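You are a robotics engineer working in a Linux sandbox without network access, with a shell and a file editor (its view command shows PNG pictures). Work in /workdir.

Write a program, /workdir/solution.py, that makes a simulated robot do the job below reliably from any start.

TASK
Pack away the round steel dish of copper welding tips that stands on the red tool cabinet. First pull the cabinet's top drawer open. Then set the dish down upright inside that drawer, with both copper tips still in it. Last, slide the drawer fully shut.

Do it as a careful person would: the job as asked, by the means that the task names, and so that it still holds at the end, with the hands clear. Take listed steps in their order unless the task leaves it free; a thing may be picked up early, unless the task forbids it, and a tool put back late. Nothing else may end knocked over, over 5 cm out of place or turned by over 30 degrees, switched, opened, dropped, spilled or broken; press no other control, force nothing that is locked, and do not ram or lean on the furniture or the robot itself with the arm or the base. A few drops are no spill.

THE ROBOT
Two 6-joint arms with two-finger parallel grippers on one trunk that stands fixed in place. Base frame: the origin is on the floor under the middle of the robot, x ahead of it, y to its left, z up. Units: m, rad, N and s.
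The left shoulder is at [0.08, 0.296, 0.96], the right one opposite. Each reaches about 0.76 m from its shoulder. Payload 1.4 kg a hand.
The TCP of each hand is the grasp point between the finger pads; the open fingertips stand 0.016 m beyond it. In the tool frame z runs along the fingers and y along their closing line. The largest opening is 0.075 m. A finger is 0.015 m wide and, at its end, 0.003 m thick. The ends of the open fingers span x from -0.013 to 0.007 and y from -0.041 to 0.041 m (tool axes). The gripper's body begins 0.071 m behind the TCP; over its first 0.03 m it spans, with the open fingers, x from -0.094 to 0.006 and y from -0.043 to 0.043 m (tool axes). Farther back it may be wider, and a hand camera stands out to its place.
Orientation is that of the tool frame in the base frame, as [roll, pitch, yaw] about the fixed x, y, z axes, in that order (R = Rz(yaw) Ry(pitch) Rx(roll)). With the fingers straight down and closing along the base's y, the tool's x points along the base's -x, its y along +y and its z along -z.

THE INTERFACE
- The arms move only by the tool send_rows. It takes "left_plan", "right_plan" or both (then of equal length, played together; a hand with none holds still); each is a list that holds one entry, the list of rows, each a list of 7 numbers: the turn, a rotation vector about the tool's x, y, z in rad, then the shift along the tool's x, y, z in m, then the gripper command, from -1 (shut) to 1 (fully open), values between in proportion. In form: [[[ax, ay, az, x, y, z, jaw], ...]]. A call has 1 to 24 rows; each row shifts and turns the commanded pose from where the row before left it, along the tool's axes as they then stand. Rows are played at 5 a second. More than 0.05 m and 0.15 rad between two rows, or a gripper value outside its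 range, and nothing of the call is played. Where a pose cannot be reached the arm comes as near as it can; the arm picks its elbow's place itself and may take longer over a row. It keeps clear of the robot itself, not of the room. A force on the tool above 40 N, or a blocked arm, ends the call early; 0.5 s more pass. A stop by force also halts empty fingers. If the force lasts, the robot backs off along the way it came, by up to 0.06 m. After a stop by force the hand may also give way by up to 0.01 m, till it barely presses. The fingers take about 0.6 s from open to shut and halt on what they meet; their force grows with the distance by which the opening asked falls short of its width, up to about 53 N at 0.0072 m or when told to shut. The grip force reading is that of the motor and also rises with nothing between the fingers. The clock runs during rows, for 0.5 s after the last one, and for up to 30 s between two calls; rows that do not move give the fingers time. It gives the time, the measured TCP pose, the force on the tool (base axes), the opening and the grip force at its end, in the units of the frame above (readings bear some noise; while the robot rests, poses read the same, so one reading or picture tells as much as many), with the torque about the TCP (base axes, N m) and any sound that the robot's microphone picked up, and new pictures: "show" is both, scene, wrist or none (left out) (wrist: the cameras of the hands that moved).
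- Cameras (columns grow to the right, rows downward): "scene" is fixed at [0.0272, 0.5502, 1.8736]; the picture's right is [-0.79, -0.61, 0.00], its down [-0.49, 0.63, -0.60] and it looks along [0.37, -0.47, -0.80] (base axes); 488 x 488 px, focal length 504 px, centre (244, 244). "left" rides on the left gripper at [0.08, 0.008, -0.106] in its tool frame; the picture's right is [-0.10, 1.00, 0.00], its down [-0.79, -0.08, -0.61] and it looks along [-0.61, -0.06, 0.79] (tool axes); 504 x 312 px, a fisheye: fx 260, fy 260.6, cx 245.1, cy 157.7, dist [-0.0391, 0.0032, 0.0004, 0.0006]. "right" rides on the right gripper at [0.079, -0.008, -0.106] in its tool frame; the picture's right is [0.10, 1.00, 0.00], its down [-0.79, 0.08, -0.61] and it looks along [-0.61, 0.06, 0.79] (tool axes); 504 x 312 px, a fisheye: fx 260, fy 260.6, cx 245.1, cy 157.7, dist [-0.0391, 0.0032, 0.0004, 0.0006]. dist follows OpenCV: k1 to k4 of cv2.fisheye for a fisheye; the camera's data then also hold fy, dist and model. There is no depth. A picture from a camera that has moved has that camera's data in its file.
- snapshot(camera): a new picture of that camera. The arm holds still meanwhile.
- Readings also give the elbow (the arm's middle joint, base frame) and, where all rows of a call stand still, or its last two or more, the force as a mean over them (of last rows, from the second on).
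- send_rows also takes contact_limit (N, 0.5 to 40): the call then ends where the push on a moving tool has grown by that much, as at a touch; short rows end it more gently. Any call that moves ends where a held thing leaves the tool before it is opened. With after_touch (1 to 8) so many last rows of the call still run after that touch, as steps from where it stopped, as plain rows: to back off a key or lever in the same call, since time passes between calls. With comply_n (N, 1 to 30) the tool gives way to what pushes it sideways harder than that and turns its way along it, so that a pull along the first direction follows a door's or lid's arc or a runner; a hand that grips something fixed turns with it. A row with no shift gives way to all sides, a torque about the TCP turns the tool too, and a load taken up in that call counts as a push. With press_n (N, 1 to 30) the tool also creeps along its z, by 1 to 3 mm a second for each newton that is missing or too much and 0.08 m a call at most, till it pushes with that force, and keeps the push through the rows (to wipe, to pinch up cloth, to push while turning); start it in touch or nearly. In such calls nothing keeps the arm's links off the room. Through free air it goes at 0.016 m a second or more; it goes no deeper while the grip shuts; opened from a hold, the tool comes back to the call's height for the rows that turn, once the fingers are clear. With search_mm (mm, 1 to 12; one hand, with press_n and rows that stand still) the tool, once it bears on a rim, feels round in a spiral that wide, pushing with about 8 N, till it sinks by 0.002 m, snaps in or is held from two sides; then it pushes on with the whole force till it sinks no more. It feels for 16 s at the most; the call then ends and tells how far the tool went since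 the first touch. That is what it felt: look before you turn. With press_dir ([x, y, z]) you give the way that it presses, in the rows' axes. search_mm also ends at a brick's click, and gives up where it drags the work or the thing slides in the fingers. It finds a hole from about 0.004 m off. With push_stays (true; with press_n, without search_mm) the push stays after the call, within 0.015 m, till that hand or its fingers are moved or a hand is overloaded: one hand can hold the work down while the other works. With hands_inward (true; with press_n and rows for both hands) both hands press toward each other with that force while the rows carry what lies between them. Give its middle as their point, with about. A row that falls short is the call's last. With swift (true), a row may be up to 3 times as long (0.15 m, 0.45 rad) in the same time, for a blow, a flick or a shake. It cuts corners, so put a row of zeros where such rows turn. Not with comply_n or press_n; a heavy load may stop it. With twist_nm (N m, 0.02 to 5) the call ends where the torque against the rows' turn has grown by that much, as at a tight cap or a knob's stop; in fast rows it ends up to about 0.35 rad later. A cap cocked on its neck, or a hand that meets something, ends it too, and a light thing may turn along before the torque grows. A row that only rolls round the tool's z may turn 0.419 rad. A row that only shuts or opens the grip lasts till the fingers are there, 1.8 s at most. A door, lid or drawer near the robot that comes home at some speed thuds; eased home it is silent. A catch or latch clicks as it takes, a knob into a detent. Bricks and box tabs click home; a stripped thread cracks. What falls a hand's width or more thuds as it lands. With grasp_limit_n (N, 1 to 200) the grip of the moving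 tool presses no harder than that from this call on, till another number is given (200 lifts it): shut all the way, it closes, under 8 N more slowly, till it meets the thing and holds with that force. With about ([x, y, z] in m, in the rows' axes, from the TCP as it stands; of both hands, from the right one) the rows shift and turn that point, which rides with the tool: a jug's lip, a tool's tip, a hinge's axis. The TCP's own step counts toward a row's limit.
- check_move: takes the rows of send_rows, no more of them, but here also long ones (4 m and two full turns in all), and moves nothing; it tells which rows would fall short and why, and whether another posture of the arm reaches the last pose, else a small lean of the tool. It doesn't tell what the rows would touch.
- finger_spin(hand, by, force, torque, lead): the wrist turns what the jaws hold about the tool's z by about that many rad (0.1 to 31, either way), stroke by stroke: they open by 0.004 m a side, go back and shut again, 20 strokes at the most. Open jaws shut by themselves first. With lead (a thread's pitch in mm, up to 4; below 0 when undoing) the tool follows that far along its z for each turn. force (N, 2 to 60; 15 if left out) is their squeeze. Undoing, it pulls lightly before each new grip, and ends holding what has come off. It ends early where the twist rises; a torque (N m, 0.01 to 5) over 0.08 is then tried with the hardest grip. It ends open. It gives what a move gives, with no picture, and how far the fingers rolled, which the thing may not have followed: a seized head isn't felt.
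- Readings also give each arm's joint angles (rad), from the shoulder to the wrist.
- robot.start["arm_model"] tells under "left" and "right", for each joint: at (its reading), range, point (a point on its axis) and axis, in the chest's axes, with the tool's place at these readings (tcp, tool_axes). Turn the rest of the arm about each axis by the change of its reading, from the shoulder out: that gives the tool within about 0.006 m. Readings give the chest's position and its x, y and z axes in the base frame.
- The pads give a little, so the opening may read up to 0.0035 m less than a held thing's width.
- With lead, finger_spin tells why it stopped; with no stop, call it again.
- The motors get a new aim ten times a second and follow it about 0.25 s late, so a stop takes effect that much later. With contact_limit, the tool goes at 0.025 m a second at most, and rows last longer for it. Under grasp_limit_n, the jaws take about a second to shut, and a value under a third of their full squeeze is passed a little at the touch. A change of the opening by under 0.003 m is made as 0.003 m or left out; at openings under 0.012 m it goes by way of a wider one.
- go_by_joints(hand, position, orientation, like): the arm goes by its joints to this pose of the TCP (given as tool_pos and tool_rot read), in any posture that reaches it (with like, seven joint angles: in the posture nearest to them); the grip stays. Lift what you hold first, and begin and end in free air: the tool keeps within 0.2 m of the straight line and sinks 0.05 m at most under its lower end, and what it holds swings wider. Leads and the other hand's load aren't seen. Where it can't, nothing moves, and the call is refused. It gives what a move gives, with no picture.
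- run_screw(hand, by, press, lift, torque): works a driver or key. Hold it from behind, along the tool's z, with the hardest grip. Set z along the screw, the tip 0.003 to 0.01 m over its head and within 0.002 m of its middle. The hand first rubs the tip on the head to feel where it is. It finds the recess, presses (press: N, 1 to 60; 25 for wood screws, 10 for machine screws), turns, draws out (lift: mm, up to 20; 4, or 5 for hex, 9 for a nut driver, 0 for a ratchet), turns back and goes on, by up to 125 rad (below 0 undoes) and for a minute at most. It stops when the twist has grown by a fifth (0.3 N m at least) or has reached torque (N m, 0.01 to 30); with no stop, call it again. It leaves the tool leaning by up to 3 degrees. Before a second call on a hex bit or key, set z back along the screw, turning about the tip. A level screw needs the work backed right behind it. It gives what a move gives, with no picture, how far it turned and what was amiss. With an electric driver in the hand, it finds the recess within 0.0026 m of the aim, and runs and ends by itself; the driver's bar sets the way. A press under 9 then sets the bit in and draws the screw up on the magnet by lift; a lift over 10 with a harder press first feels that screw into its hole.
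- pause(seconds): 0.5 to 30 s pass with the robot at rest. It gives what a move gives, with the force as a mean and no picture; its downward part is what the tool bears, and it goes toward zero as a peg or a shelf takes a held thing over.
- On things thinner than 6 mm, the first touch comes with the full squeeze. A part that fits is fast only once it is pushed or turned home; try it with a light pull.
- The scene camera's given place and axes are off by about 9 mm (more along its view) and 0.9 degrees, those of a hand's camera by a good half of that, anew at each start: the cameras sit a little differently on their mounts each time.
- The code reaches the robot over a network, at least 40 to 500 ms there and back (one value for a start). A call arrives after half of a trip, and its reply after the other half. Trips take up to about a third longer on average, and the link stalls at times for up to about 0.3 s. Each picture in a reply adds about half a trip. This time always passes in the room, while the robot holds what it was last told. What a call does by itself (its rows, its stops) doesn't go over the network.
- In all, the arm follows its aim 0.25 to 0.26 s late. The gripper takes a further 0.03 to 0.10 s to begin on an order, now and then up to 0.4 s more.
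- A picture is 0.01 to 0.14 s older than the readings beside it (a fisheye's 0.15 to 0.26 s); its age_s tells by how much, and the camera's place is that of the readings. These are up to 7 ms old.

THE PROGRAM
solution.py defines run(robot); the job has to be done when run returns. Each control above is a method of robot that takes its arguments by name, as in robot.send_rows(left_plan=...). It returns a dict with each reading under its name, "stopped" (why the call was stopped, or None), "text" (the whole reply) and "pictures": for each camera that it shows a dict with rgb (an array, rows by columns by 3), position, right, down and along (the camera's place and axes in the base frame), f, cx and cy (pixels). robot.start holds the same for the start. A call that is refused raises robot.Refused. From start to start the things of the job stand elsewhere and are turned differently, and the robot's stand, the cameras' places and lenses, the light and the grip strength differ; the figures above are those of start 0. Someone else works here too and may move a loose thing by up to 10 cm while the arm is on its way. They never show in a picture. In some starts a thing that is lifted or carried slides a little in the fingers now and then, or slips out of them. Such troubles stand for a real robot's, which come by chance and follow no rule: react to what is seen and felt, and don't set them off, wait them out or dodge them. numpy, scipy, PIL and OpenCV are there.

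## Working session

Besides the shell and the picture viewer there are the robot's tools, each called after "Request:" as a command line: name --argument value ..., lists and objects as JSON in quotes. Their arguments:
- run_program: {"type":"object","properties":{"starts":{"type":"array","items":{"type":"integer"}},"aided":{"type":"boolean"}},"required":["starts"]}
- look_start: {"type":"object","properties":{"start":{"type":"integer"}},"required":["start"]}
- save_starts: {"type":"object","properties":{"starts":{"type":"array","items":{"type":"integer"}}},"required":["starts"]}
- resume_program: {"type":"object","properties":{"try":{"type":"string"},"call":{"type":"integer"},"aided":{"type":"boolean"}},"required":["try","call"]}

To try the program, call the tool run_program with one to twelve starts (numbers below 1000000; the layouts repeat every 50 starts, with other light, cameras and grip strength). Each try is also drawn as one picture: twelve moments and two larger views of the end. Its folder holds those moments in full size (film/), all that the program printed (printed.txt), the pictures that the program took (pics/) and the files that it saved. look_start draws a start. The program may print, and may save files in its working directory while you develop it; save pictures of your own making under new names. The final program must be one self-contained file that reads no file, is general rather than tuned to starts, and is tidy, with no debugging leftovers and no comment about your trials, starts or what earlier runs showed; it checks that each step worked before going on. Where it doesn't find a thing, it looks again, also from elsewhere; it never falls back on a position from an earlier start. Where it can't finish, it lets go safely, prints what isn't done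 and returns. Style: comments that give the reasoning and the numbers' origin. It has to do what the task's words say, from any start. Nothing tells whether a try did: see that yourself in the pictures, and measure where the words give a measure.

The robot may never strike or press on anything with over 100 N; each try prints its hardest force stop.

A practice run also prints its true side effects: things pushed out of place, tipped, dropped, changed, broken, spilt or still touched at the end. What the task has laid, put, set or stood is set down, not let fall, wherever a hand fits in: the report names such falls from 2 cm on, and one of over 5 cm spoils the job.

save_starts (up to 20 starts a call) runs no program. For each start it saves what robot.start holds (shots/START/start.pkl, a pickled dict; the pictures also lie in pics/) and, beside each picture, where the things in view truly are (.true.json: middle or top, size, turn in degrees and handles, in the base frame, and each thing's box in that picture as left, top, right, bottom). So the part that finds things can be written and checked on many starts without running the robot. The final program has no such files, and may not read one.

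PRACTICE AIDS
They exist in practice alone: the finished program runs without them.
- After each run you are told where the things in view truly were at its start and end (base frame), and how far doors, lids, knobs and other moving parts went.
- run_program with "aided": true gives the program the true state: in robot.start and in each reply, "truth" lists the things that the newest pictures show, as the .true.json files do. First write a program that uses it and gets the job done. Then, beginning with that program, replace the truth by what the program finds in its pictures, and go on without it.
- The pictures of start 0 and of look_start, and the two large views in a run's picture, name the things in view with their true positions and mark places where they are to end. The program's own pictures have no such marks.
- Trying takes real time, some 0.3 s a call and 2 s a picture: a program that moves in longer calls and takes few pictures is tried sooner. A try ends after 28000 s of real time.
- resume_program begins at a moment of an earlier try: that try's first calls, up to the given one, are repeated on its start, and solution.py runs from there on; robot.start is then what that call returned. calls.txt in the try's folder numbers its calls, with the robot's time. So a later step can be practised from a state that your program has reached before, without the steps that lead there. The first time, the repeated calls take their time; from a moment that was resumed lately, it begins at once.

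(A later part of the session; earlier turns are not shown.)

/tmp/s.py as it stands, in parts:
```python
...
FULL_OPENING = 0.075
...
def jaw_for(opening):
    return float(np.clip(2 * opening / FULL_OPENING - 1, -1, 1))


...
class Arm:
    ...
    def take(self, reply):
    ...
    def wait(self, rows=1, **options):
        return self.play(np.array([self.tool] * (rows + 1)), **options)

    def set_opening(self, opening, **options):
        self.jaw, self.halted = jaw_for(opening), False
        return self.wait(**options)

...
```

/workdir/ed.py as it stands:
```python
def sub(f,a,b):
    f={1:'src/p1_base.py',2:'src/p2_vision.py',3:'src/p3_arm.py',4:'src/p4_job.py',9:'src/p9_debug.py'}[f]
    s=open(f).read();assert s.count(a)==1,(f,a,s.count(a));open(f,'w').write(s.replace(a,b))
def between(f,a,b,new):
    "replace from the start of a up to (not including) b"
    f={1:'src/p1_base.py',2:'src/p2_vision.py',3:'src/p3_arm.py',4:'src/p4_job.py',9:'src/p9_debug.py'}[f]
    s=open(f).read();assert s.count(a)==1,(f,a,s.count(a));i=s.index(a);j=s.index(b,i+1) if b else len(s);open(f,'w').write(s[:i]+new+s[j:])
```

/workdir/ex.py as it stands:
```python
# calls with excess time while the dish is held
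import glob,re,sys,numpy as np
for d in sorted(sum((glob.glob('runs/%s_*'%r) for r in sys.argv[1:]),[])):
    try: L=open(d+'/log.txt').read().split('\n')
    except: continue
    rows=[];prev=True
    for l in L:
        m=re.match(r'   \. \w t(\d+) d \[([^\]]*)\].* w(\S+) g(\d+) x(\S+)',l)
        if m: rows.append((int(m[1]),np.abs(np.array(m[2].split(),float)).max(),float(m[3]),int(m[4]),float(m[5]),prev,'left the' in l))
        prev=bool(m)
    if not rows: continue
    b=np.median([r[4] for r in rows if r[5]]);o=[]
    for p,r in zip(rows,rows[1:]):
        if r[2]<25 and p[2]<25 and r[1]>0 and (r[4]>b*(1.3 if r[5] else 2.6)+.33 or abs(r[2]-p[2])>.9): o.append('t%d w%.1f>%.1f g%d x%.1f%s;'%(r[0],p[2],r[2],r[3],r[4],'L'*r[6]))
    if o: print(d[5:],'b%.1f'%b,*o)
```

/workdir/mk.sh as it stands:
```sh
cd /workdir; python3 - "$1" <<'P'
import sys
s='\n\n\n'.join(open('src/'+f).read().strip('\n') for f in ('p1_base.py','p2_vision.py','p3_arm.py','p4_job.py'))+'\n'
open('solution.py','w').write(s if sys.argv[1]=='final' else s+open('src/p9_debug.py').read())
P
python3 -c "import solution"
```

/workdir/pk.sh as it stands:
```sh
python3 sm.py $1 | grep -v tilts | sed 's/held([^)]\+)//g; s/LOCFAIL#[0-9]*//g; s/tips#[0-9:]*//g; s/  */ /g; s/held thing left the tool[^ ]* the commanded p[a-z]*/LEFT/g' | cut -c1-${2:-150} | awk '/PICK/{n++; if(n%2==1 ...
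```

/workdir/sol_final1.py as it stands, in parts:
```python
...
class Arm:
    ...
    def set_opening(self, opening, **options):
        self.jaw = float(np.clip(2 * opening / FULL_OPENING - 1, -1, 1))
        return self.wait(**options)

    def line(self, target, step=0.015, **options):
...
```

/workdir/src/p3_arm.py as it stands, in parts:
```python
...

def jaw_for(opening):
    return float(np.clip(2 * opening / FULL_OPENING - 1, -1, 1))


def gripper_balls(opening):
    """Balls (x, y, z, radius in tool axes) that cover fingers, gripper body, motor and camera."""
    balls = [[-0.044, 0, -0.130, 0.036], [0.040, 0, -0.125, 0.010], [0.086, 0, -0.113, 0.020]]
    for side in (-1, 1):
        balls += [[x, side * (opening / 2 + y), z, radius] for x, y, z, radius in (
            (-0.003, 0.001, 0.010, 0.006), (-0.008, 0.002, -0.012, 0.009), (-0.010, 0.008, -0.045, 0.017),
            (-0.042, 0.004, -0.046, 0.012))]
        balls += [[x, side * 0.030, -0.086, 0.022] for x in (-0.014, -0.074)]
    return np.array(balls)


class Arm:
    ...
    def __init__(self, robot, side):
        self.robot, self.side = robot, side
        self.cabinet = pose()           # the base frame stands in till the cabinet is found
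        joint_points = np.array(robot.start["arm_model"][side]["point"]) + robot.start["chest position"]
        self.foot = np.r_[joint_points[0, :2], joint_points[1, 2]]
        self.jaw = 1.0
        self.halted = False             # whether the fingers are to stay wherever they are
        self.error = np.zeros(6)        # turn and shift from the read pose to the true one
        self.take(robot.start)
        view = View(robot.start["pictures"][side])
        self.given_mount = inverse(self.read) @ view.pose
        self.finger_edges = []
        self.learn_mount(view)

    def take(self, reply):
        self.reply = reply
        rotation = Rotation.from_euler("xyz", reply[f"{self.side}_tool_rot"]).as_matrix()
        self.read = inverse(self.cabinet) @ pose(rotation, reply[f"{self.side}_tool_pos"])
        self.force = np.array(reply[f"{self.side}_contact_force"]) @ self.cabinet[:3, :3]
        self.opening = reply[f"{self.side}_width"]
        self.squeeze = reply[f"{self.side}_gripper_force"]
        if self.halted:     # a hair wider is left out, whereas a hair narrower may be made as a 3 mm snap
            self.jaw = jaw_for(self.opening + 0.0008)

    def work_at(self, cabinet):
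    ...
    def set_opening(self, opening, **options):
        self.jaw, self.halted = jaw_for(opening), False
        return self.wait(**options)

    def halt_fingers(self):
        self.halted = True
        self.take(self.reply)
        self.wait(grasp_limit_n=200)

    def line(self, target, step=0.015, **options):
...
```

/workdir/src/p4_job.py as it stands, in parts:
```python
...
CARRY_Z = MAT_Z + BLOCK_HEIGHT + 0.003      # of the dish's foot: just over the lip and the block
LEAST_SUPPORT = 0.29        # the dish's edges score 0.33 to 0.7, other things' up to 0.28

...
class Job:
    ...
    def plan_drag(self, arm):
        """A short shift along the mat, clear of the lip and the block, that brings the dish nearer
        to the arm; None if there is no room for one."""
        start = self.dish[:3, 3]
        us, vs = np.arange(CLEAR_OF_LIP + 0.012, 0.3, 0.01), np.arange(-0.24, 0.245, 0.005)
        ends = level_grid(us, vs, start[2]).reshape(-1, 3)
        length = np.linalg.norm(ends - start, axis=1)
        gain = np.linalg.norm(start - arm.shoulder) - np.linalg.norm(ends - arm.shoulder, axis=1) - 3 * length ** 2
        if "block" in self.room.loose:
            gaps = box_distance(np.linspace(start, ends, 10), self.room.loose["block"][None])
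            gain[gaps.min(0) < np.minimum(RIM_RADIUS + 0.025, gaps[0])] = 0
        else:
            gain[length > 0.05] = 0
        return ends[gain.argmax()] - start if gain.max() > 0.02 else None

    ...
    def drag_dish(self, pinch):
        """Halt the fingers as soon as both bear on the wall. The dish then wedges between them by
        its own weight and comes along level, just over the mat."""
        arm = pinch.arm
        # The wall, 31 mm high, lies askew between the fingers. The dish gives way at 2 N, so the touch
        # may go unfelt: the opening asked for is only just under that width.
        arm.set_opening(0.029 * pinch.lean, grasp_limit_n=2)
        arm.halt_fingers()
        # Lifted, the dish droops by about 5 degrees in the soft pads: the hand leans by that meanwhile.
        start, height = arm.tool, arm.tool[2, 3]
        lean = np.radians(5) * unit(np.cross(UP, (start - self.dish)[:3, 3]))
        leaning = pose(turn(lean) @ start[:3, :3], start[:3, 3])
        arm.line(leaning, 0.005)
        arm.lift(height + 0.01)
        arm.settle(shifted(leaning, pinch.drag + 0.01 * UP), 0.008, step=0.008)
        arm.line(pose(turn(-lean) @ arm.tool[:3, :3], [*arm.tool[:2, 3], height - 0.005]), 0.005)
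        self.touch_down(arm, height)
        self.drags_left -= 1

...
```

```bash
cd /workdir && python3 - <<'E'
from ed import *
sub(3,"""        self.halted = False             # whether the fingers are to stay wherever they are
""","")
sub(3,"""        if self.halted:     # a hair wider is left out, whereas a hair narrower may be made as a 3 mm snap
            self.jaw = jaw_for(self.opening + 0.0008)
""","")
sub(3,"""        self.jaw, self.halted = jaw_for(opening), False
        return self.wait(**options)

    def halt_fingers(self):
        self.halted = True
        self.take(self.reply)
        self.wait(grasp_limit_n=200)
""","""        self.jaw = float(np.clip(2 * opening / FULL_OPENING - 1, -1, 1))
        return self.wait(**options)
""")
sub(3,'''def jaw_for(opening):
    return float(np.clip(2 * opening / FULL_OPENING - 1, -1, 1))


def gripper_balls(opening):''','''def gripper_balls(opening):''')
sub(4,"""        arm.halt_fingers()
""","""        arm.set_opening(arm.opening + 0.0005, grasp_limit_n=200)    # too small a change to be made: they stay put
""")
sub(4,"""        gain = np.linalg.norm(start - arm.shoulder) - np.linalg.norm(ends - arm.shoulder, axis=1) - 3 * length ** 2
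""","""        remaining = np.maximum(np.linalg.norm(ends - arm.shoulder, axis=1), EASY_REACH)
        gain = np.linalg.norm(start - arm.shoulder) - remaining - 3 * length ** 2
""")
sub(4,"""LEAST_SUPPORT = 0.29 ""","""EASY_REACH = 0.60           # from the shoulder: up to there a hand can take the dish with hardly any lean
LEAST_SUPPORT = 0.29 """)
E
sh mk.sh && python3 t7.py 0 1 19 23 30 | sed 's/goal [0-9]* //'
```

```text
0 r [158 -49] | l az135 flare48 slant5.3 roll1 sl43 D695 DRAG [-54  79] | l az157 flare18 slant20 roll1 sl17 D599
1 r [156 -50] | r az164 flare54 slant-18.7 roll-1 sl9 D761 DRAG [-61 -20] | r az151 flare30 slant-33.2 roll-1 sl7 D697
19 r [112 -83] | l az106 flare48 slant1.1 roll-1 sl29 D713 DRAG [-17 118] | l az98 flare21 slant-14.3 roll-1 sl28 D602
23 r [112 -95] | l az120 flare48 slant5.3 roll1 sl53 D679 DRAG [-17  80] | l az91 flare21 slant-14.3 roll-1 sl18 D600
30 r [175 -49] | l az121 flare48 slant1.1 roll-1 sl23 D715 DRAG [-51 104] | l az149 flare21 slant14.3 roll1 sl21 D600
```

Request:
run_program --starts '[537,538,540,541,543,544,545,546,547,548,549,573]'

```text
start 537: the program ran to its end; ended at 119 s after 71 calls; force stops 0; side effects: none; picture: runs/089_start537/film.png
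truly, at the start (base frame, m): top tool cabinet drawer middle [0.673, 0.206, 0.872], slid to 0.0 (shut 0.0, open 0.375); steel parts dish middle [0.694, 0.156, 0.981], turned -45.0 degrees; sanding block middle [0.516, 0.332, 0.975], turned 45.0 degrees; new contact tip middle [0.68, 0.17, 0.977], turned -45.0 degrees; new contact tip middle [0.708, 0.142, 0.977], turned -45.0 degrees; second tool cabinet drawer middle [0.673, 0.206, 0.779], slid to 0.0 (shut 0.0, open 0.375); third tool cabinet drawer middle [0.673, 0.206, 0.685], slid to 0.0 (shut 0.0, open 0.375); vice handle middle [0.698, -0.603, 0.928], turned to 0.0 degrees (shut 0.0, open 8640.0); ink pad middle [0.927, 0.291, 0.966], turned -45.0 degrees
truly, at the end (base frame, m): top tool cabinet drawer middle [0.673, 0.206, 0.872], slid to 0.0 (shut 0.0, open 0.375); steel parts dish middle [0.659, 0.236, 0.873], turned -60.0 degrees; sanding block middle [0.516, 0.332, 0.975], turned 45.0 degrees; new contact tip middle [0.649, 0.253, 0.87], turned -60.0 degrees; new contact tip middle [0.668, 0.22, 0.87], turned -60.0 degrees; second tool cabinet drawer middle [0.673, 0.206, 0.779], slid to 0.0 (shut 0.0, open 0.375)
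truly, parts that move: top tool cabinet drawer slides from 0 (shut) to 375 (open) mm: 0 at the start, 0 to 258 on the way, 0 at the end; second tool cabinet drawer slides from 0 (shut) to 375 (open) mm: 0 at the start, 0 to 0 on the way, 0 at the end; third tool cabinet drawer slides from 0 (shut) to 375 (open) mm: 0 at the start, 0 to 0 on the way, 0 at the end; vice handle turns from 0 (shut) to 8640 (open) degrees: 0 at the start, 0 to 0 on the way, 0 at the end; fourth tool cabinet drawer slides from 0 (shut) to 375 (open) mm: 0 at the start, 0 to 0 on the way, 0 at the end
Done: the dish stands in the shut top drawer with both tips in it.

start 538: the program ran to its end; ended at 179 s after 82 calls; force stops 0; side effects: tip was pushed out of place; tip was pushed out of place; tip dish was dropped, not set down; picture: runs/089_start538/film.png
truly, at the start (base frame, m): top tool cabinet drawer middle [0.673, 0.206, 0.872], slid to 0.0 (shut 0.0, open 0.375); steel parts dish middle [0.63, 0.176, 0.981], turned -45.0 degrees; sanding block middle [0.516, 0.332, 0.975], turned 45.0 degrees; new contact tip middle [0.616, 0.19, 0.977], turned -45.0 degrees; new contact tip middle [0.644, 0.162, 0.977], turned -45.0 degrees; second tool cabinet drawer middle [0.673, 0.206, 0.779], slid to 0.0 (shut 0.0, open 0.375); ink pad middle [0.863, 0.31, 0.966], turned -45.0 degrees; third tool cabinet drawer middle [0.673, 0.206, 0.685], slid to 0.0 (shut 0.0, open 0.375); vice handle middle [0.698, -0.603, 0.928], turned to 0.0 degrees (shut 0.0, open 8640.0)
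truly, at the end (base frame, m): top tool cabinet drawer middle [0.485, 0.018, 0.872], slid to 0.2659 (shut 0.0, open 0.375); steel parts dish middle [0.536, 0.064, 0.873], turned -57.0 degrees; top tool cabinet drawer inside top [0.548, 0.081, 0.852], turned -45.0 degrees; new contact tip middle [0.484, 0.054, 0.87], turned 98.0 degrees; new contact tip middle [0.391, 0.04, 0.856], turned -151.0 degrees; sanding block middle [0.516, 0.332, 0.975], turned 45.0 degrees; second tool cabinet drawer middle [0.673, 0.206, 0.779], slid to 0.0 (shut 0.0, open 0.375); third tool cabinet drawer middle [0.673, 0.206, 0.685], slid to 0.0 (shut 0.0, open 0.375)
truly, parts that move: top tool cabinet drawer slides from 0 (shut) to 375 (open) mm: 0 at the start, 0 to 265.9 on the way, 265.9 at the end; second tool cabinet drawer slides from 0 (shut) to 375 (open) mm: 0 at the start, 0 to 0 on the way, 0 at the end; third tool cabinet drawer slides from 0 (shut) to 375 (open) mm: 0 at the start, 0 to 0 on the way, 0 at the end; vice handle turns from 0 (shut) to 8640 (open) degrees: 0 at the start, 0 to 0 on the way, 0 at the end; fourth tool cabinet drawer slides from 0 (shut) to 375 (open) mm: 0 at the start, 0 to 0 on the way, 0 at the end
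Not done: set the dish down in it with both tips; slide the drawer shut (fewer than two copper tips show in the dish).

start 540: the program ran to its end; ended at 107 s after 67 calls; force stops 0; side effects: none; picture: runs/089_start540/film.png
truly, at the start (base frame, m): top tool cabinet drawer middle [0.743, 0.135, 0.872], slid to 0.0 (shut 0.0, open 0.375); steel parts dish middle [0.686, 0.12, 0.981], turned -45.0 degrees; sanding block middle [0.587, 0.262, 0.975], turned 45.0 degrees; parts bin middle [0.297, 0.579, 0.86], turned -49.0 degrees; new contact tip middle [0.672, 0.134, 0.977], turned -45.0 degrees; new contact tip middle [0.7, 0.106, 0.977], turned -45.0 degrees
truly, at the end (base frame, m): top tool cabinet drawer middle [0.743, 0.135, 0.872], slid to 0.0 (shut 0.0, open 0.375); steel parts dish middle [0.701, 0.2, 0.873], turned -65.0 degrees; sanding block middle [0.587, 0.262, 0.975], turned 45.0 degrees; new contact tip middle [0.692, 0.219, 0.87], turned -65.0 degrees; new contact tip middle [0.709, 0.182, 0.87], turned -65.0 degrees
truly, parts that move: top tool cabinet drawer slides from 0 (shut) to 375 (open) mm: 0 at the start, 0 to 268.2 on the way, 0 at the end; second tool cabinet drawer slides from 0 (shut) to 375 (open) mm: 0 at the start, 0 to 0 on the way, 0 at the end; third tool cabinet drawer slides from 0 (shut) to 375 (open) mm: 0 at the start, 0 to 0 on the way, 0 at the end; fourth tool cabinet drawer slides from 0 (shut) to 375 (open) mm: 0 at the start, 0 to 0 on the way, 0 at the end
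Done: the dish stands in the shut top drawer with both tips in it.

start 541: the program ran to its end; ended at 98 s after 55 calls; force stops 0; side effects: tip was pushed out of place; tip was pushed out of place; tip dish was dropped, not set down; picture: runs/089_start541/film.png
truly, at the start (base frame, m): top tool cabinet drawer middle [0.673, 0.206, 0.872], slid to 0.0 (shut 0.0, open 0.375); steel parts dish middle [0.631, 0.175, 0.981], turned -45.0 degrees; sanding block middle [0.516, 0.332, 0.975], turned 45.0 degrees; new contact tip middle [0.617, 0.19, 0.977], turned -45.0 degrees; new contact tip middle [0.645, 0.161, 0.977], turned -45.0 degrees; second tool cabinet drawer middle [0.673, 0.206, 0.779], slid to 0.0 (shut 0.0, open 0.375); ink pad middle [0.864, 0.31, 0.966], turned -45.0 degrees; third tool cabinet drawer middle [0.673, 0.206, 0.685], slid to 0.0 (shut 0.0, open 0.375); vice handle middle [0.698, -0.603, 0.928], turned to 0.0 degrees (shut 0.0, open 8640.0)
truly, at the end (base frame, m): top tool cabinet drawer middle [0.673, 0.206, 0.872], slid to 0.0001 (shut 0.0, open 0.375); steel parts dish middle [0.676, 0.223, 0.873], turned -57.0 degrees; sanding block middle [0.516, 0.332, 0.975], turned 45.0 degrees; new contact tip middle [0.662, 0.21, 0.87], turned 148.0 degrees; new contact tip middle [0.7, 0.184, 0.87], turned -3.0 degrees; second tool cabinet drawer middle [0.673, 0.206, 0.779], slid to 0.0 (shut 0.0, open 0.375)
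truly, parts that move: top tool cabinet drawer slides from 0 (shut) to 375 (open) mm: 0 at the start, 0 to 258.9 on the way, 0.1 at the end; second tool cabinet drawer slides from 0 (shut) to 375 (open) mm: 0 at the start, 0 to 0 on the way, 0 at the end; third tool cabinet drawer slides from 0 (shut) to 375 (open) mm: 0 at the start, 0 to 0 on the way, 0 at the end; vice handle turns from 0 (shut) to 8640 (open) degrees: 0 at the start, 0 to 0 on the way, 0 at the end; fourth tool cabinet drawer slides from 0 (shut) to 375 (open) mm: 0 at the start, 0 to 0 on the way, 0 at the end
Not done: set the dish down. It slipped from the fingers and fell into the drawer, where it stands upright with both tips in it; the drawer is shut.

start 543: the program ran to its end; ended at 176 s after 109 calls; force stops 0; side effects: none; picture: runs/089_start543/film.png
truly, at the start (base frame, m): top tool cabinet drawer middle [0.814, 0.206, 0.872], slid to 0.0 (shut 0.0, open 0.375); steel parts dish middle [0.783, 0.165, 0.981], turned -45.0 degrees; parts bin middle [0.368, 0.65, 0.86], turned -49.0 degrees; sanding block middle [0.658, 0.332, 0.975], turned 45.0 degrees
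truly, at the end (base frame, m): top tool cabinet drawer middle [0.814, 0.206, 0.872], slid to -0.0 (shut 0.0, open 0.375); steel parts dish middle [0.8, 0.243, 0.873], turned -61.0 degrees; sanding block middle [0.658, 0.332, 0.975], turned 45.0 degrees
truly, parts that move: top tool cabinet drawer slides from 0 (shut) to 375 (open) mm: 0 at the start, 0 to 269 on the way, -0 at the end; second tool cabinet drawer slides from 0 (shut) to 375 (open) mm: 0 at the start, 0 to 0 on the way, 0 at the end; third tool cabinet drawer slides from 0 (shut) to 375 (open) mm: 0 at the start, 0 to 0 on the way, 0 at the end; fourth tool cabinet drawer slides from 0 (shut) to 375 (open) mm: 0 at the start, 0 to 0 on the way, 0 at the end
Done: the dish stands in the shut top drawer with both tips in it.

start 544: the program ran to its end; ended at 118 s after 64 calls; force stops 0; side effects: none; picture: runs/089_start544/film.png
truly, at the start (base frame, m): top tool cabinet drawer middle [0.673, 0.206, 0.872], slid to 0.0 (shut 0.0, open 0.375); steel parts dish middle [0.6, 0.206, 0.981], turned -45.0 degrees; sanding block middle [0.516, 0.332, 0.975], turned 45.0 degrees; new contact tip middle [0.586, 0.22, 0.977], turned -45.0 degrees; new contact tip middle [0.614, 0.192, 0.977], turned -45.0 degrees; second tool cabinet drawer middle [0.673, 0.206, 0.779], slid to 0.0 (shut 0.0, open 0.375); ink pad middle [0.834, 0.34, 0.966], turned -45.0 degrees; third tool cabinet drawer middle [0.673, 0.206, 0.685], slid to 0.0 (shut 0.0, open 0.375); vice handle middle [0.698, -0.603, 0.928], turned to 0.0 degrees (shut 0.0, open 8640.0); rubber stamp middle [0.94, 0.262, 0.999], turned -45.0 degrees
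truly, at the end (base frame, m): top tool cabinet drawer middle [0.673, 0.206, 0.872], slid to 0.0 (shut 0.0, open 0.375); steel parts dish middle [0.694, 0.209, 0.873], turned -72.0 degrees; sanding block middle [0.516, 0.332, 0.975], turned 45.0 degrees; new contact tip middle [0.689, 0.227, 0.87], turned -71.0 degrees; new contact tip middle [0.701, 0.19, 0.87], turned -72.0 degrees; second tool cabinet drawer middle [0.673, 0.206, 0.779], slid to 0.0 (shut 0.0, open 0.375)
truly, parts that move: top tool cabinet drawer slides from 0 (shut) to 375 (open) mm: 0 at the start, 0 to 259.6 on the way, 0 at the end; second tool cabinet drawer slides from 0 (shut) to 375 (open) mm: 0 at the start, 0 to 0 on the way, 0 at the end; third tool cabinet drawer slides from 0 (shut) to 375 (open) mm: 0 at the start, 0 to 0 on the way, 0 at the end; vice handle turns from 0 (shut) to 8640 (open) degrees: 0 at the start, 0 to 0 on the way, 0 at the end; fourth tool cabinet drawer slides from 0 (shut) to 375 (open) mm: 0 at the start, 0 to 0 on the way, 0 at the end
Done: the dish stands in the shut top drawer with both tips in it.

start 545: the program ran to its end; ended at 123 s after 66 calls; force stops 0; side effects: none; picture: runs/089_start545/film.png
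truly, at the start (base frame, m): top tool cabinet drawer middle [0.673, 0.206, 0.872], slid to 0.0 (shut 0.0, open 0.375); steel parts dish middle [0.585, 0.221, 0.981], turned -45.0 degrees; sanding block middle [0.516, 0.332, 0.975], turned 45.0 degrees; new contact tip middle [0.571, 0.235, 0.977], turned -45.0 degrees; new contact tip middle [0.6, 0.206, 0.977], turned -45.0 degrees; second tool cabinet drawer middle [0.673, 0.206, 0.779], slid to 0.0 (shut 0.0, open 0.375); ink pad middle [0.819, 0.355, 0.966], turned -45.0 degrees; third tool cabinet drawer middle [0.673, 0.206, 0.685], slid to 0.0 (shut 0.0, open 0.375); vice handle middle [0.698, -0.603, 0.928], turned to 0.0 degrees (shut 0.0, open 8640.0); rubber stamp middle [0.925, 0.277, 0.999], turned -45.0 degrees
truly, at the end (base frame, m): top tool cabinet drawer middle [0.673, 0.206, 0.872], slid to 0.0 (shut 0.0, open 0.375); steel parts dish middle [0.686, 0.21, 0.873], turned -73.0 degrees; sanding block middle [0.516, 0.332, 0.975], turned 45.0 degrees; new contact tip middle [0.68, 0.23, 0.87], turned -73.0 degrees; new contact tip middle [0.692, 0.192, 0.87], turned -73.0 degrees; second tool cabinet drawer middle [0.673, 0.206, 0.779], slid to 0.0 (shut 0.0, open 0.375)
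truly, parts that move: top tool cabinet drawer slides from 0 (shut) to 375 (open) mm: 0 at the start, 0 to 263 on the way, 0 at the end; second tool cabinet drawer slides from 0 (shut) to 375 (open) mm: 0 at the start, 0 to 0 on the way, 0 at the end; third tool cabinet drawer slides from 0 (shut) to 375 (open) mm: 0 at the start, 0 to 0 on the way, 0 at the end; vice handle turns from 0 (shut) to 8640 (open) degrees: 0 at the start, 0 to 0 on the way, 0 at the end; fourth tool cabinet drawer slides from 0 (shut) to 375 (open) mm: 0 at the start, 0 to 0 on the way, 0 at the end
Done: the dish stands in the shut top drawer with both tips in it.

start 546: the program ran to its end; ended at 111 s after 70 calls; force stops 0; side effects: none; picture: runs/089_start546/film.png
truly, at the start (base frame, m): top tool cabinet drawer middle [0.673, 0.206, 0.872], slid to 0.0 (shut 0.0, open 0.375); steel parts dish middle [0.624, 0.182, 0.981], turned -45.0 degrees; sanding block middle [0.516, 0.332, 0.975], turned 45.0 degrees; new contact tip middle [0.61, 0.196, 0.977], turned -45.0 degrees; new contact tip middle [0.639, 0.168, 0.977], turned -45.0 degrees; second tool cabinet drawer middle [0.673, 0.206, 0.779], slid to 0.0 (shut 0.0, open 0.375); ink pad middle [0.858, 0.316, 0.966], turned -45.0 degrees; third tool cabinet drawer middle [0.673, 0.206, 0.685], slid to 0.0 (shut 0.0, open 0.375); vice handle middle [0.698, -0.603, 0.928], turned to 0.0 degrees (shut 0.0, open 8640.0)
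truly, at the end (base frame, m): top tool cabinet drawer middle [0.673, 0.206, 0.872], slid to 0.0 (shut 0.0, open 0.375); steel parts dish middle [0.698, 0.2, 0.873], turned -56.0 degrees; sanding block middle [0.516, 0.332, 0.975], turned 45.0 degrees; new contact tip middle [0.686, 0.217, 0.87], turned -56.0 degrees; new contact tip middle [0.708, 0.184, 0.87], turned -57.0 degrees
truly, parts that move: top tool cabinet drawer slides from 0 (shut) to 375 (open) mm: 0 at the start, 0 to 267.9 on the way, 0 at the end; second tool cabinet drawer slides from 0 (shut) to 375 (open) mm: 0 at the start, 0 to 0 on the way, 0 at the end; third tool cabinet drawer slides from 0 (shut) to 375 (open) mm: 0 at the start, 0 to 0 on the way, 0 at the end; vice handle turns from 0 (shut) to 8640 (open) degrees: 0 at the start, 0 to 0 on the way, 0 at the end; fourth tool cabinet drawer slides from 0 (shut) to 375 (open) mm: 0 at the start, 0 to 0 on the way, 0 at the end
Done: the dish stands in the shut top drawer with both tips in it.

start 547: the program ran to its end; ended at 189 s after 110 calls; force stops 0; side effects: none; picture: runs/089_start547/film.png
truly, at the start (base frame, m): top tool cabinet drawer middle [0.814, 0.206, 0.872], slid to 0.0 (shut 0.0, open 0.375); steel parts dish middle [0.783, 0.165, 0.981], turned -45.0 degrees; parts bin middle [0.368, 0.65, 0.86], turned -49.0 degrees; sanding block middle [0.658, 0.332, 0.975], turned 45.0 degrees
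truly, at the end (base frame, m): top tool cabinet drawer middle [0.814, 0.206, 0.872], slid to -0.0 (shut 0.0, open 0.375); steel parts dish middle [0.775, 0.272, 0.873], turned -62.0 degrees; sanding block middle [0.658, 0.332, 0.975], turned 45.0 degrees
truly, parts that move: top tool cabinet drawer slides from 0 (shut) to 375 (open) mm: 0 at the start, 0 to 270 on the way, -0 at the end; second tool cabinet drawer slides from 0 (shut) to 375 (open) mm: 0 at the start, 0 to 0 on the way, 0 at the end; third tool cabinet drawer slides from 0 (shut) to 375 (open) mm: 0 at the start, 0 to 0 on the way, 0 at the end; fourth tool cabinet drawer slides from 0 (shut) to 375 (open) mm: 0 at the start, 0 to 0 on the way, 0 at the end
Done: the dish stands in the shut top drawer with both tips in it.

start 548: the program ran to its end; ended at 110 s after 65 calls; force stops 0; side effects: none; picture: runs/089_start548/film.png
truly, at the start (base frame, m): top tool cabinet drawer middle [0.673, 0.206, 0.872], slid to 0.0 (shut 0.0, open 0.375); steel parts dish middle [0.6, 0.206, 0.981], turned -45.0 degrees; sanding block middle [0.516, 0.332, 0.975], turned 45.0 degrees; new contact tip middle [0.586, 0.22, 0.977], turned -45.0 degrees; new contact tip middle [0.614, 0.192, 0.977], turned -45.0 degrees; second tool cabinet drawer middle [0.673, 0.206, 0.779], slid to 0.0 (shut 0.0, open 0.375); ink pad middle [0.834, 0.34, 0.966], turned -45.0 degrees; third tool cabinet drawer middle [0.673, 0.206, 0.685], slid to 0.0 (shut 0.0, open 0.375); vice handle middle [0.698, -0.603, 0.928], turned to 0.0 degrees (shut 0.0, open 8640.0)
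truly, at the end (base frame, m): top tool cabinet drawer middle [0.673, 0.206, 0.872], slid to 0.0 (shut 0.0, open 0.375); steel parts dish middle [0.685, 0.21, 0.873], turned -60.0 degrees; sanding block middle [0.516, 0.332, 0.975], turned 45.0 degrees; new contact tip middle [0.675, 0.228, 0.87], turned -60.0 degrees; new contact tip middle [0.694, 0.193, 0.87], turned -60.0 degrees; second tool cabinet drawer middle [0.673, 0.206, 0.779], slid to 0.0 (shut 0.0, open 0.375)
truly, parts that move: top tool cabinet drawer slides from 0 (shut) to 375 (open) mm: 0 at the start, 0 to 258.4 on the way, 0 at the end; second tool cabinet drawer slides from 0 (shut) to 375 (open) mm: 0 at the start, 0 to 0 on the way, 0 at the end; third tool cabinet drawer slides from 0 (shut) to 375 (open) mm: 0 at the start, 0 to 0 on the way, 0 at the end; vice handle turns from 0 (shut) to 8640 (open) degrees: 0 at the start, 0 to 0 on the way, 0 at the end; fourth tool cabinet drawer slides from 0 (shut) to 375 (open) mm: 0 at the start, 0 to 0 on the way, 0 at the end
Done: the dish stands in the shut top drawer with both tips in it.

start 549: the program ran to its end; ended at 107 s after 65 calls; force stops 0; side effects: none; picture: runs/089_start549/film.png
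truly, at the start (base frame, m): top tool cabinet drawer middle [0.673, 0.206, 0.872], slid to 0.0 (shut 0.0, open 0.375); steel parts dish middle [0.585, 0.221, 0.981], turned -45.0 degrees; sanding block middle [0.516, 0.332, 0.975], turned 45.0 degrees; new contact tip middle [0.571, 0.235, 0.977], turned -45.0 degrees; new contact tip middle [0.6, 0.206, 0.977], turned -45.0 degrees; second tool cabinet drawer middle [0.673, 0.206, 0.779], slid to 0.0 (shut 0.0, open 0.375); ink pad middle [0.819, 0.355, 0.966], turned -45.0 degrees; third tool cabinet drawer middle [0.673, 0.206, 0.685], slid to 0.0 (shut 0.0, open 0.375); vice handle middle [0.698, -0.603, 0.928], turned to 0.0 degrees (shut 0.0, open 8640.0); rubber stamp middle [0.925, 0.277, 0.999], turned -45.0 degrees
truly, at the end (base frame, m): top tool cabinet drawer middle [0.673, 0.206, 0.872], slid to 0.0 (shut 0.0, open 0.375); steel parts dish middle [0.68, 0.211, 0.873], turned -66.0 degrees; sanding block middle [0.516, 0.332, 0.975], turned 45.0 degrees; new contact tip middle [0.671, 0.229, 0.87], turned -66.0 degrees; new contact tip middle [0.687, 0.193, 0.87], turned -65.0 degrees
truly, parts that move: top tool cabinet drawer slides from 0 (shut) to 375 (open) mm: 0 at the start, 0 to 258.7 on the way, 0 at the end; second tool cabinet drawer slides from 0 (shut) to 375 (open) mm: 0 at the start, 0 to 0 on the way, 0 at the end; third tool cabinet drawer slides from 0 (shut) to 375 (open) mm: 0 at the start, 0 to 0 on the way, 0 at the end; vice handle turns from 0 (shut) to 8640 (open) degrees: 0 at the start, 0 to 0 on the way, 0 at the end; fourth tool cabinet drawer slides from 0 (shut) to 375 (open) mm: 0 at the start, 0 to 0 on the way, 0 at the end
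Done: the dish stands in the shut top drawer with both tips in it.

start 573: the program ran to its end; ended at 157 s after 101 calls; force stops 0; side effects: none; picture: runs/089_start573/film.png
truly, at the start (base frame, m): top tool cabinet drawer middle [0.673, 0.206, 0.872], slid to 0.0 (shut 0.0, open 0.375); steel parts dish middle [0.703, 0.103, 0.981], turned -45.0 degrees; sanding block middle [0.516, 0.332, 0.975], turned 45.0 degrees; new contact tip middle [0.689, 0.117, 0.977], turned -45.0 degrees; new contact tip middle [0.717, 0.089, 0.977], turned -45.0 degrees; second tool cabinet drawer middle [0.673, 0.206, 0.779], slid to 0.0 (shut 0.0, open 0.375); third tool cabinet drawer middle [0.673, 0.206, 0.685], slid to 0.0 (shut 0.0, open 0.375); vice handle middle [0.698, -0.603, 0.928], turned to 0.0 degrees (shut 0.0, open 8640.0); ink pad middle [0.936, 0.238, 0.966], turned -45.0 degrees
truly, at the end (base frame, m): top tool cabinet drawer middle [0.673, 0.206, 0.872], slid to 0.0 (shut 0.0, open 0.375); steel parts dish middle [0.674, 0.22, 0.873], turned -67.0 degrees; sanding block middle [0.516, 0.332, 0.975], turned 45.0 degrees; new contact tip middle [0.666, 0.235, 0.87], turned -70.0 degrees; new contact tip middle [0.681, 0.201, 0.87], turned -67.0 degrees; second tool cabinet drawer middle [0.673, 0.206, 0.779], slid to 0.0 (shut 0.0, open 0.375)
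truly, parts that move: top tool cabinet drawer slides from 0 (shut) to 375 (open) mm: 0 at the start, 0 to 264.3 on the way, 0 at the end; second tool cabinet drawer slides from 0 (shut) to 375 (open) mm: 0 at the start, 0 to 0 on the way, 0 at the end; third tool cabinet drawer slides from 0 (shut) to 375 (open) mm: 0 at the start, 0 to 0 on the way, 0 at the end; vice handle turns from 0 (shut) to 8640 (open) degrees: 0 at the start, 0 to 0 on the way, 0 at the end; fourth tool cabinet drawer slides from 0 (shut) to 375 (open) mm: 0 at the start, 0 to 0 on the way, 0 at the end
Done: the dish stands in the shut top drawer with both tips in it.
```

```bash
cd /workdir && sh pk.sh 089 | head -60; ls runs | tail -15; python3 ex.py 089 | head -40
```

```text
089_start538 82 calls left az98 flare21 slant-14.3 roll-1 l t78[LEFT held() sup#11:0.27  left az149 flare21 slant26.2 roll1 sup#13:0.27 l t134[thud, held thing left the tool; the comma held() Not done: set the dish down in it with bo
089_start548 65 calls left az106 flare18 slant-8 roll-1 sup#8:0.28 so0.014 Done
089_start540 67 calls left az157 flare24 slant26.6 roll1 so-0.006 Done
089_start545 66 calls left az134 flare18 slant2.1 roll1 so-0.001 Done
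089_start573 101 calls left az98 flare48 slant-5.3 roll-1 DRAG[-18 72]  left az91 flare21 slant-14.3 roll-1 so0.005 Done
089_start544 64 calls left az106 flare18 slant-8 roll-1 so0.005 Done
089_start549 65 calls left az149 flare18 slant8 roll1 so-0.004 Done
089_start546 70 calls left az98 flare21 slant-14.3 roll-1 so-0.002 Done
089_start543 109 calls left az113 flare51 slant0.8 roll-1 DRAG[-16 90]  left az157 flare30 slant27.2 roll1 so-0.002 Done
089_start541 55 calls so-0.005 sup#3:0.33 sup#6:0.33  left az98 flare21 slant-14.3 roll-1 sup#8:0.29 l t66[LEFT held() so-0.005 Not done: set the dish down. It slipped from the fingers and fell into
089_start537 71 calls left az157 flare21 slant32.2 roll1 so0.009 Done
089_start547 110 calls left az113 flare54 slant0.6 roll-1 DRAG[-17 81] l t83[LEFT  left az157 flare30 slant27.2 roll1 sup#14:0.31 so-0.003 Done
087_start535
087_start536
088_start529
089_start537
089_start538
089_start540
089_start541
089_start543
089_start544
089_start545
089_start546
089_start547
089_start548
089_start549
089_start573
089_start538 b0.4 t69 w4.3>2.8 g52 x0.4; t78 w2.6>0.0 g4 x0.3L; t127 w8.3>7.9 g42 x1.7; t134 w7.7>0.0 g40 x0.8L;
089_start541 b0.1 t62 w4.2>2.5 g52 x0.2; t66 w2.2>0.0 g40 x0.5L;
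```

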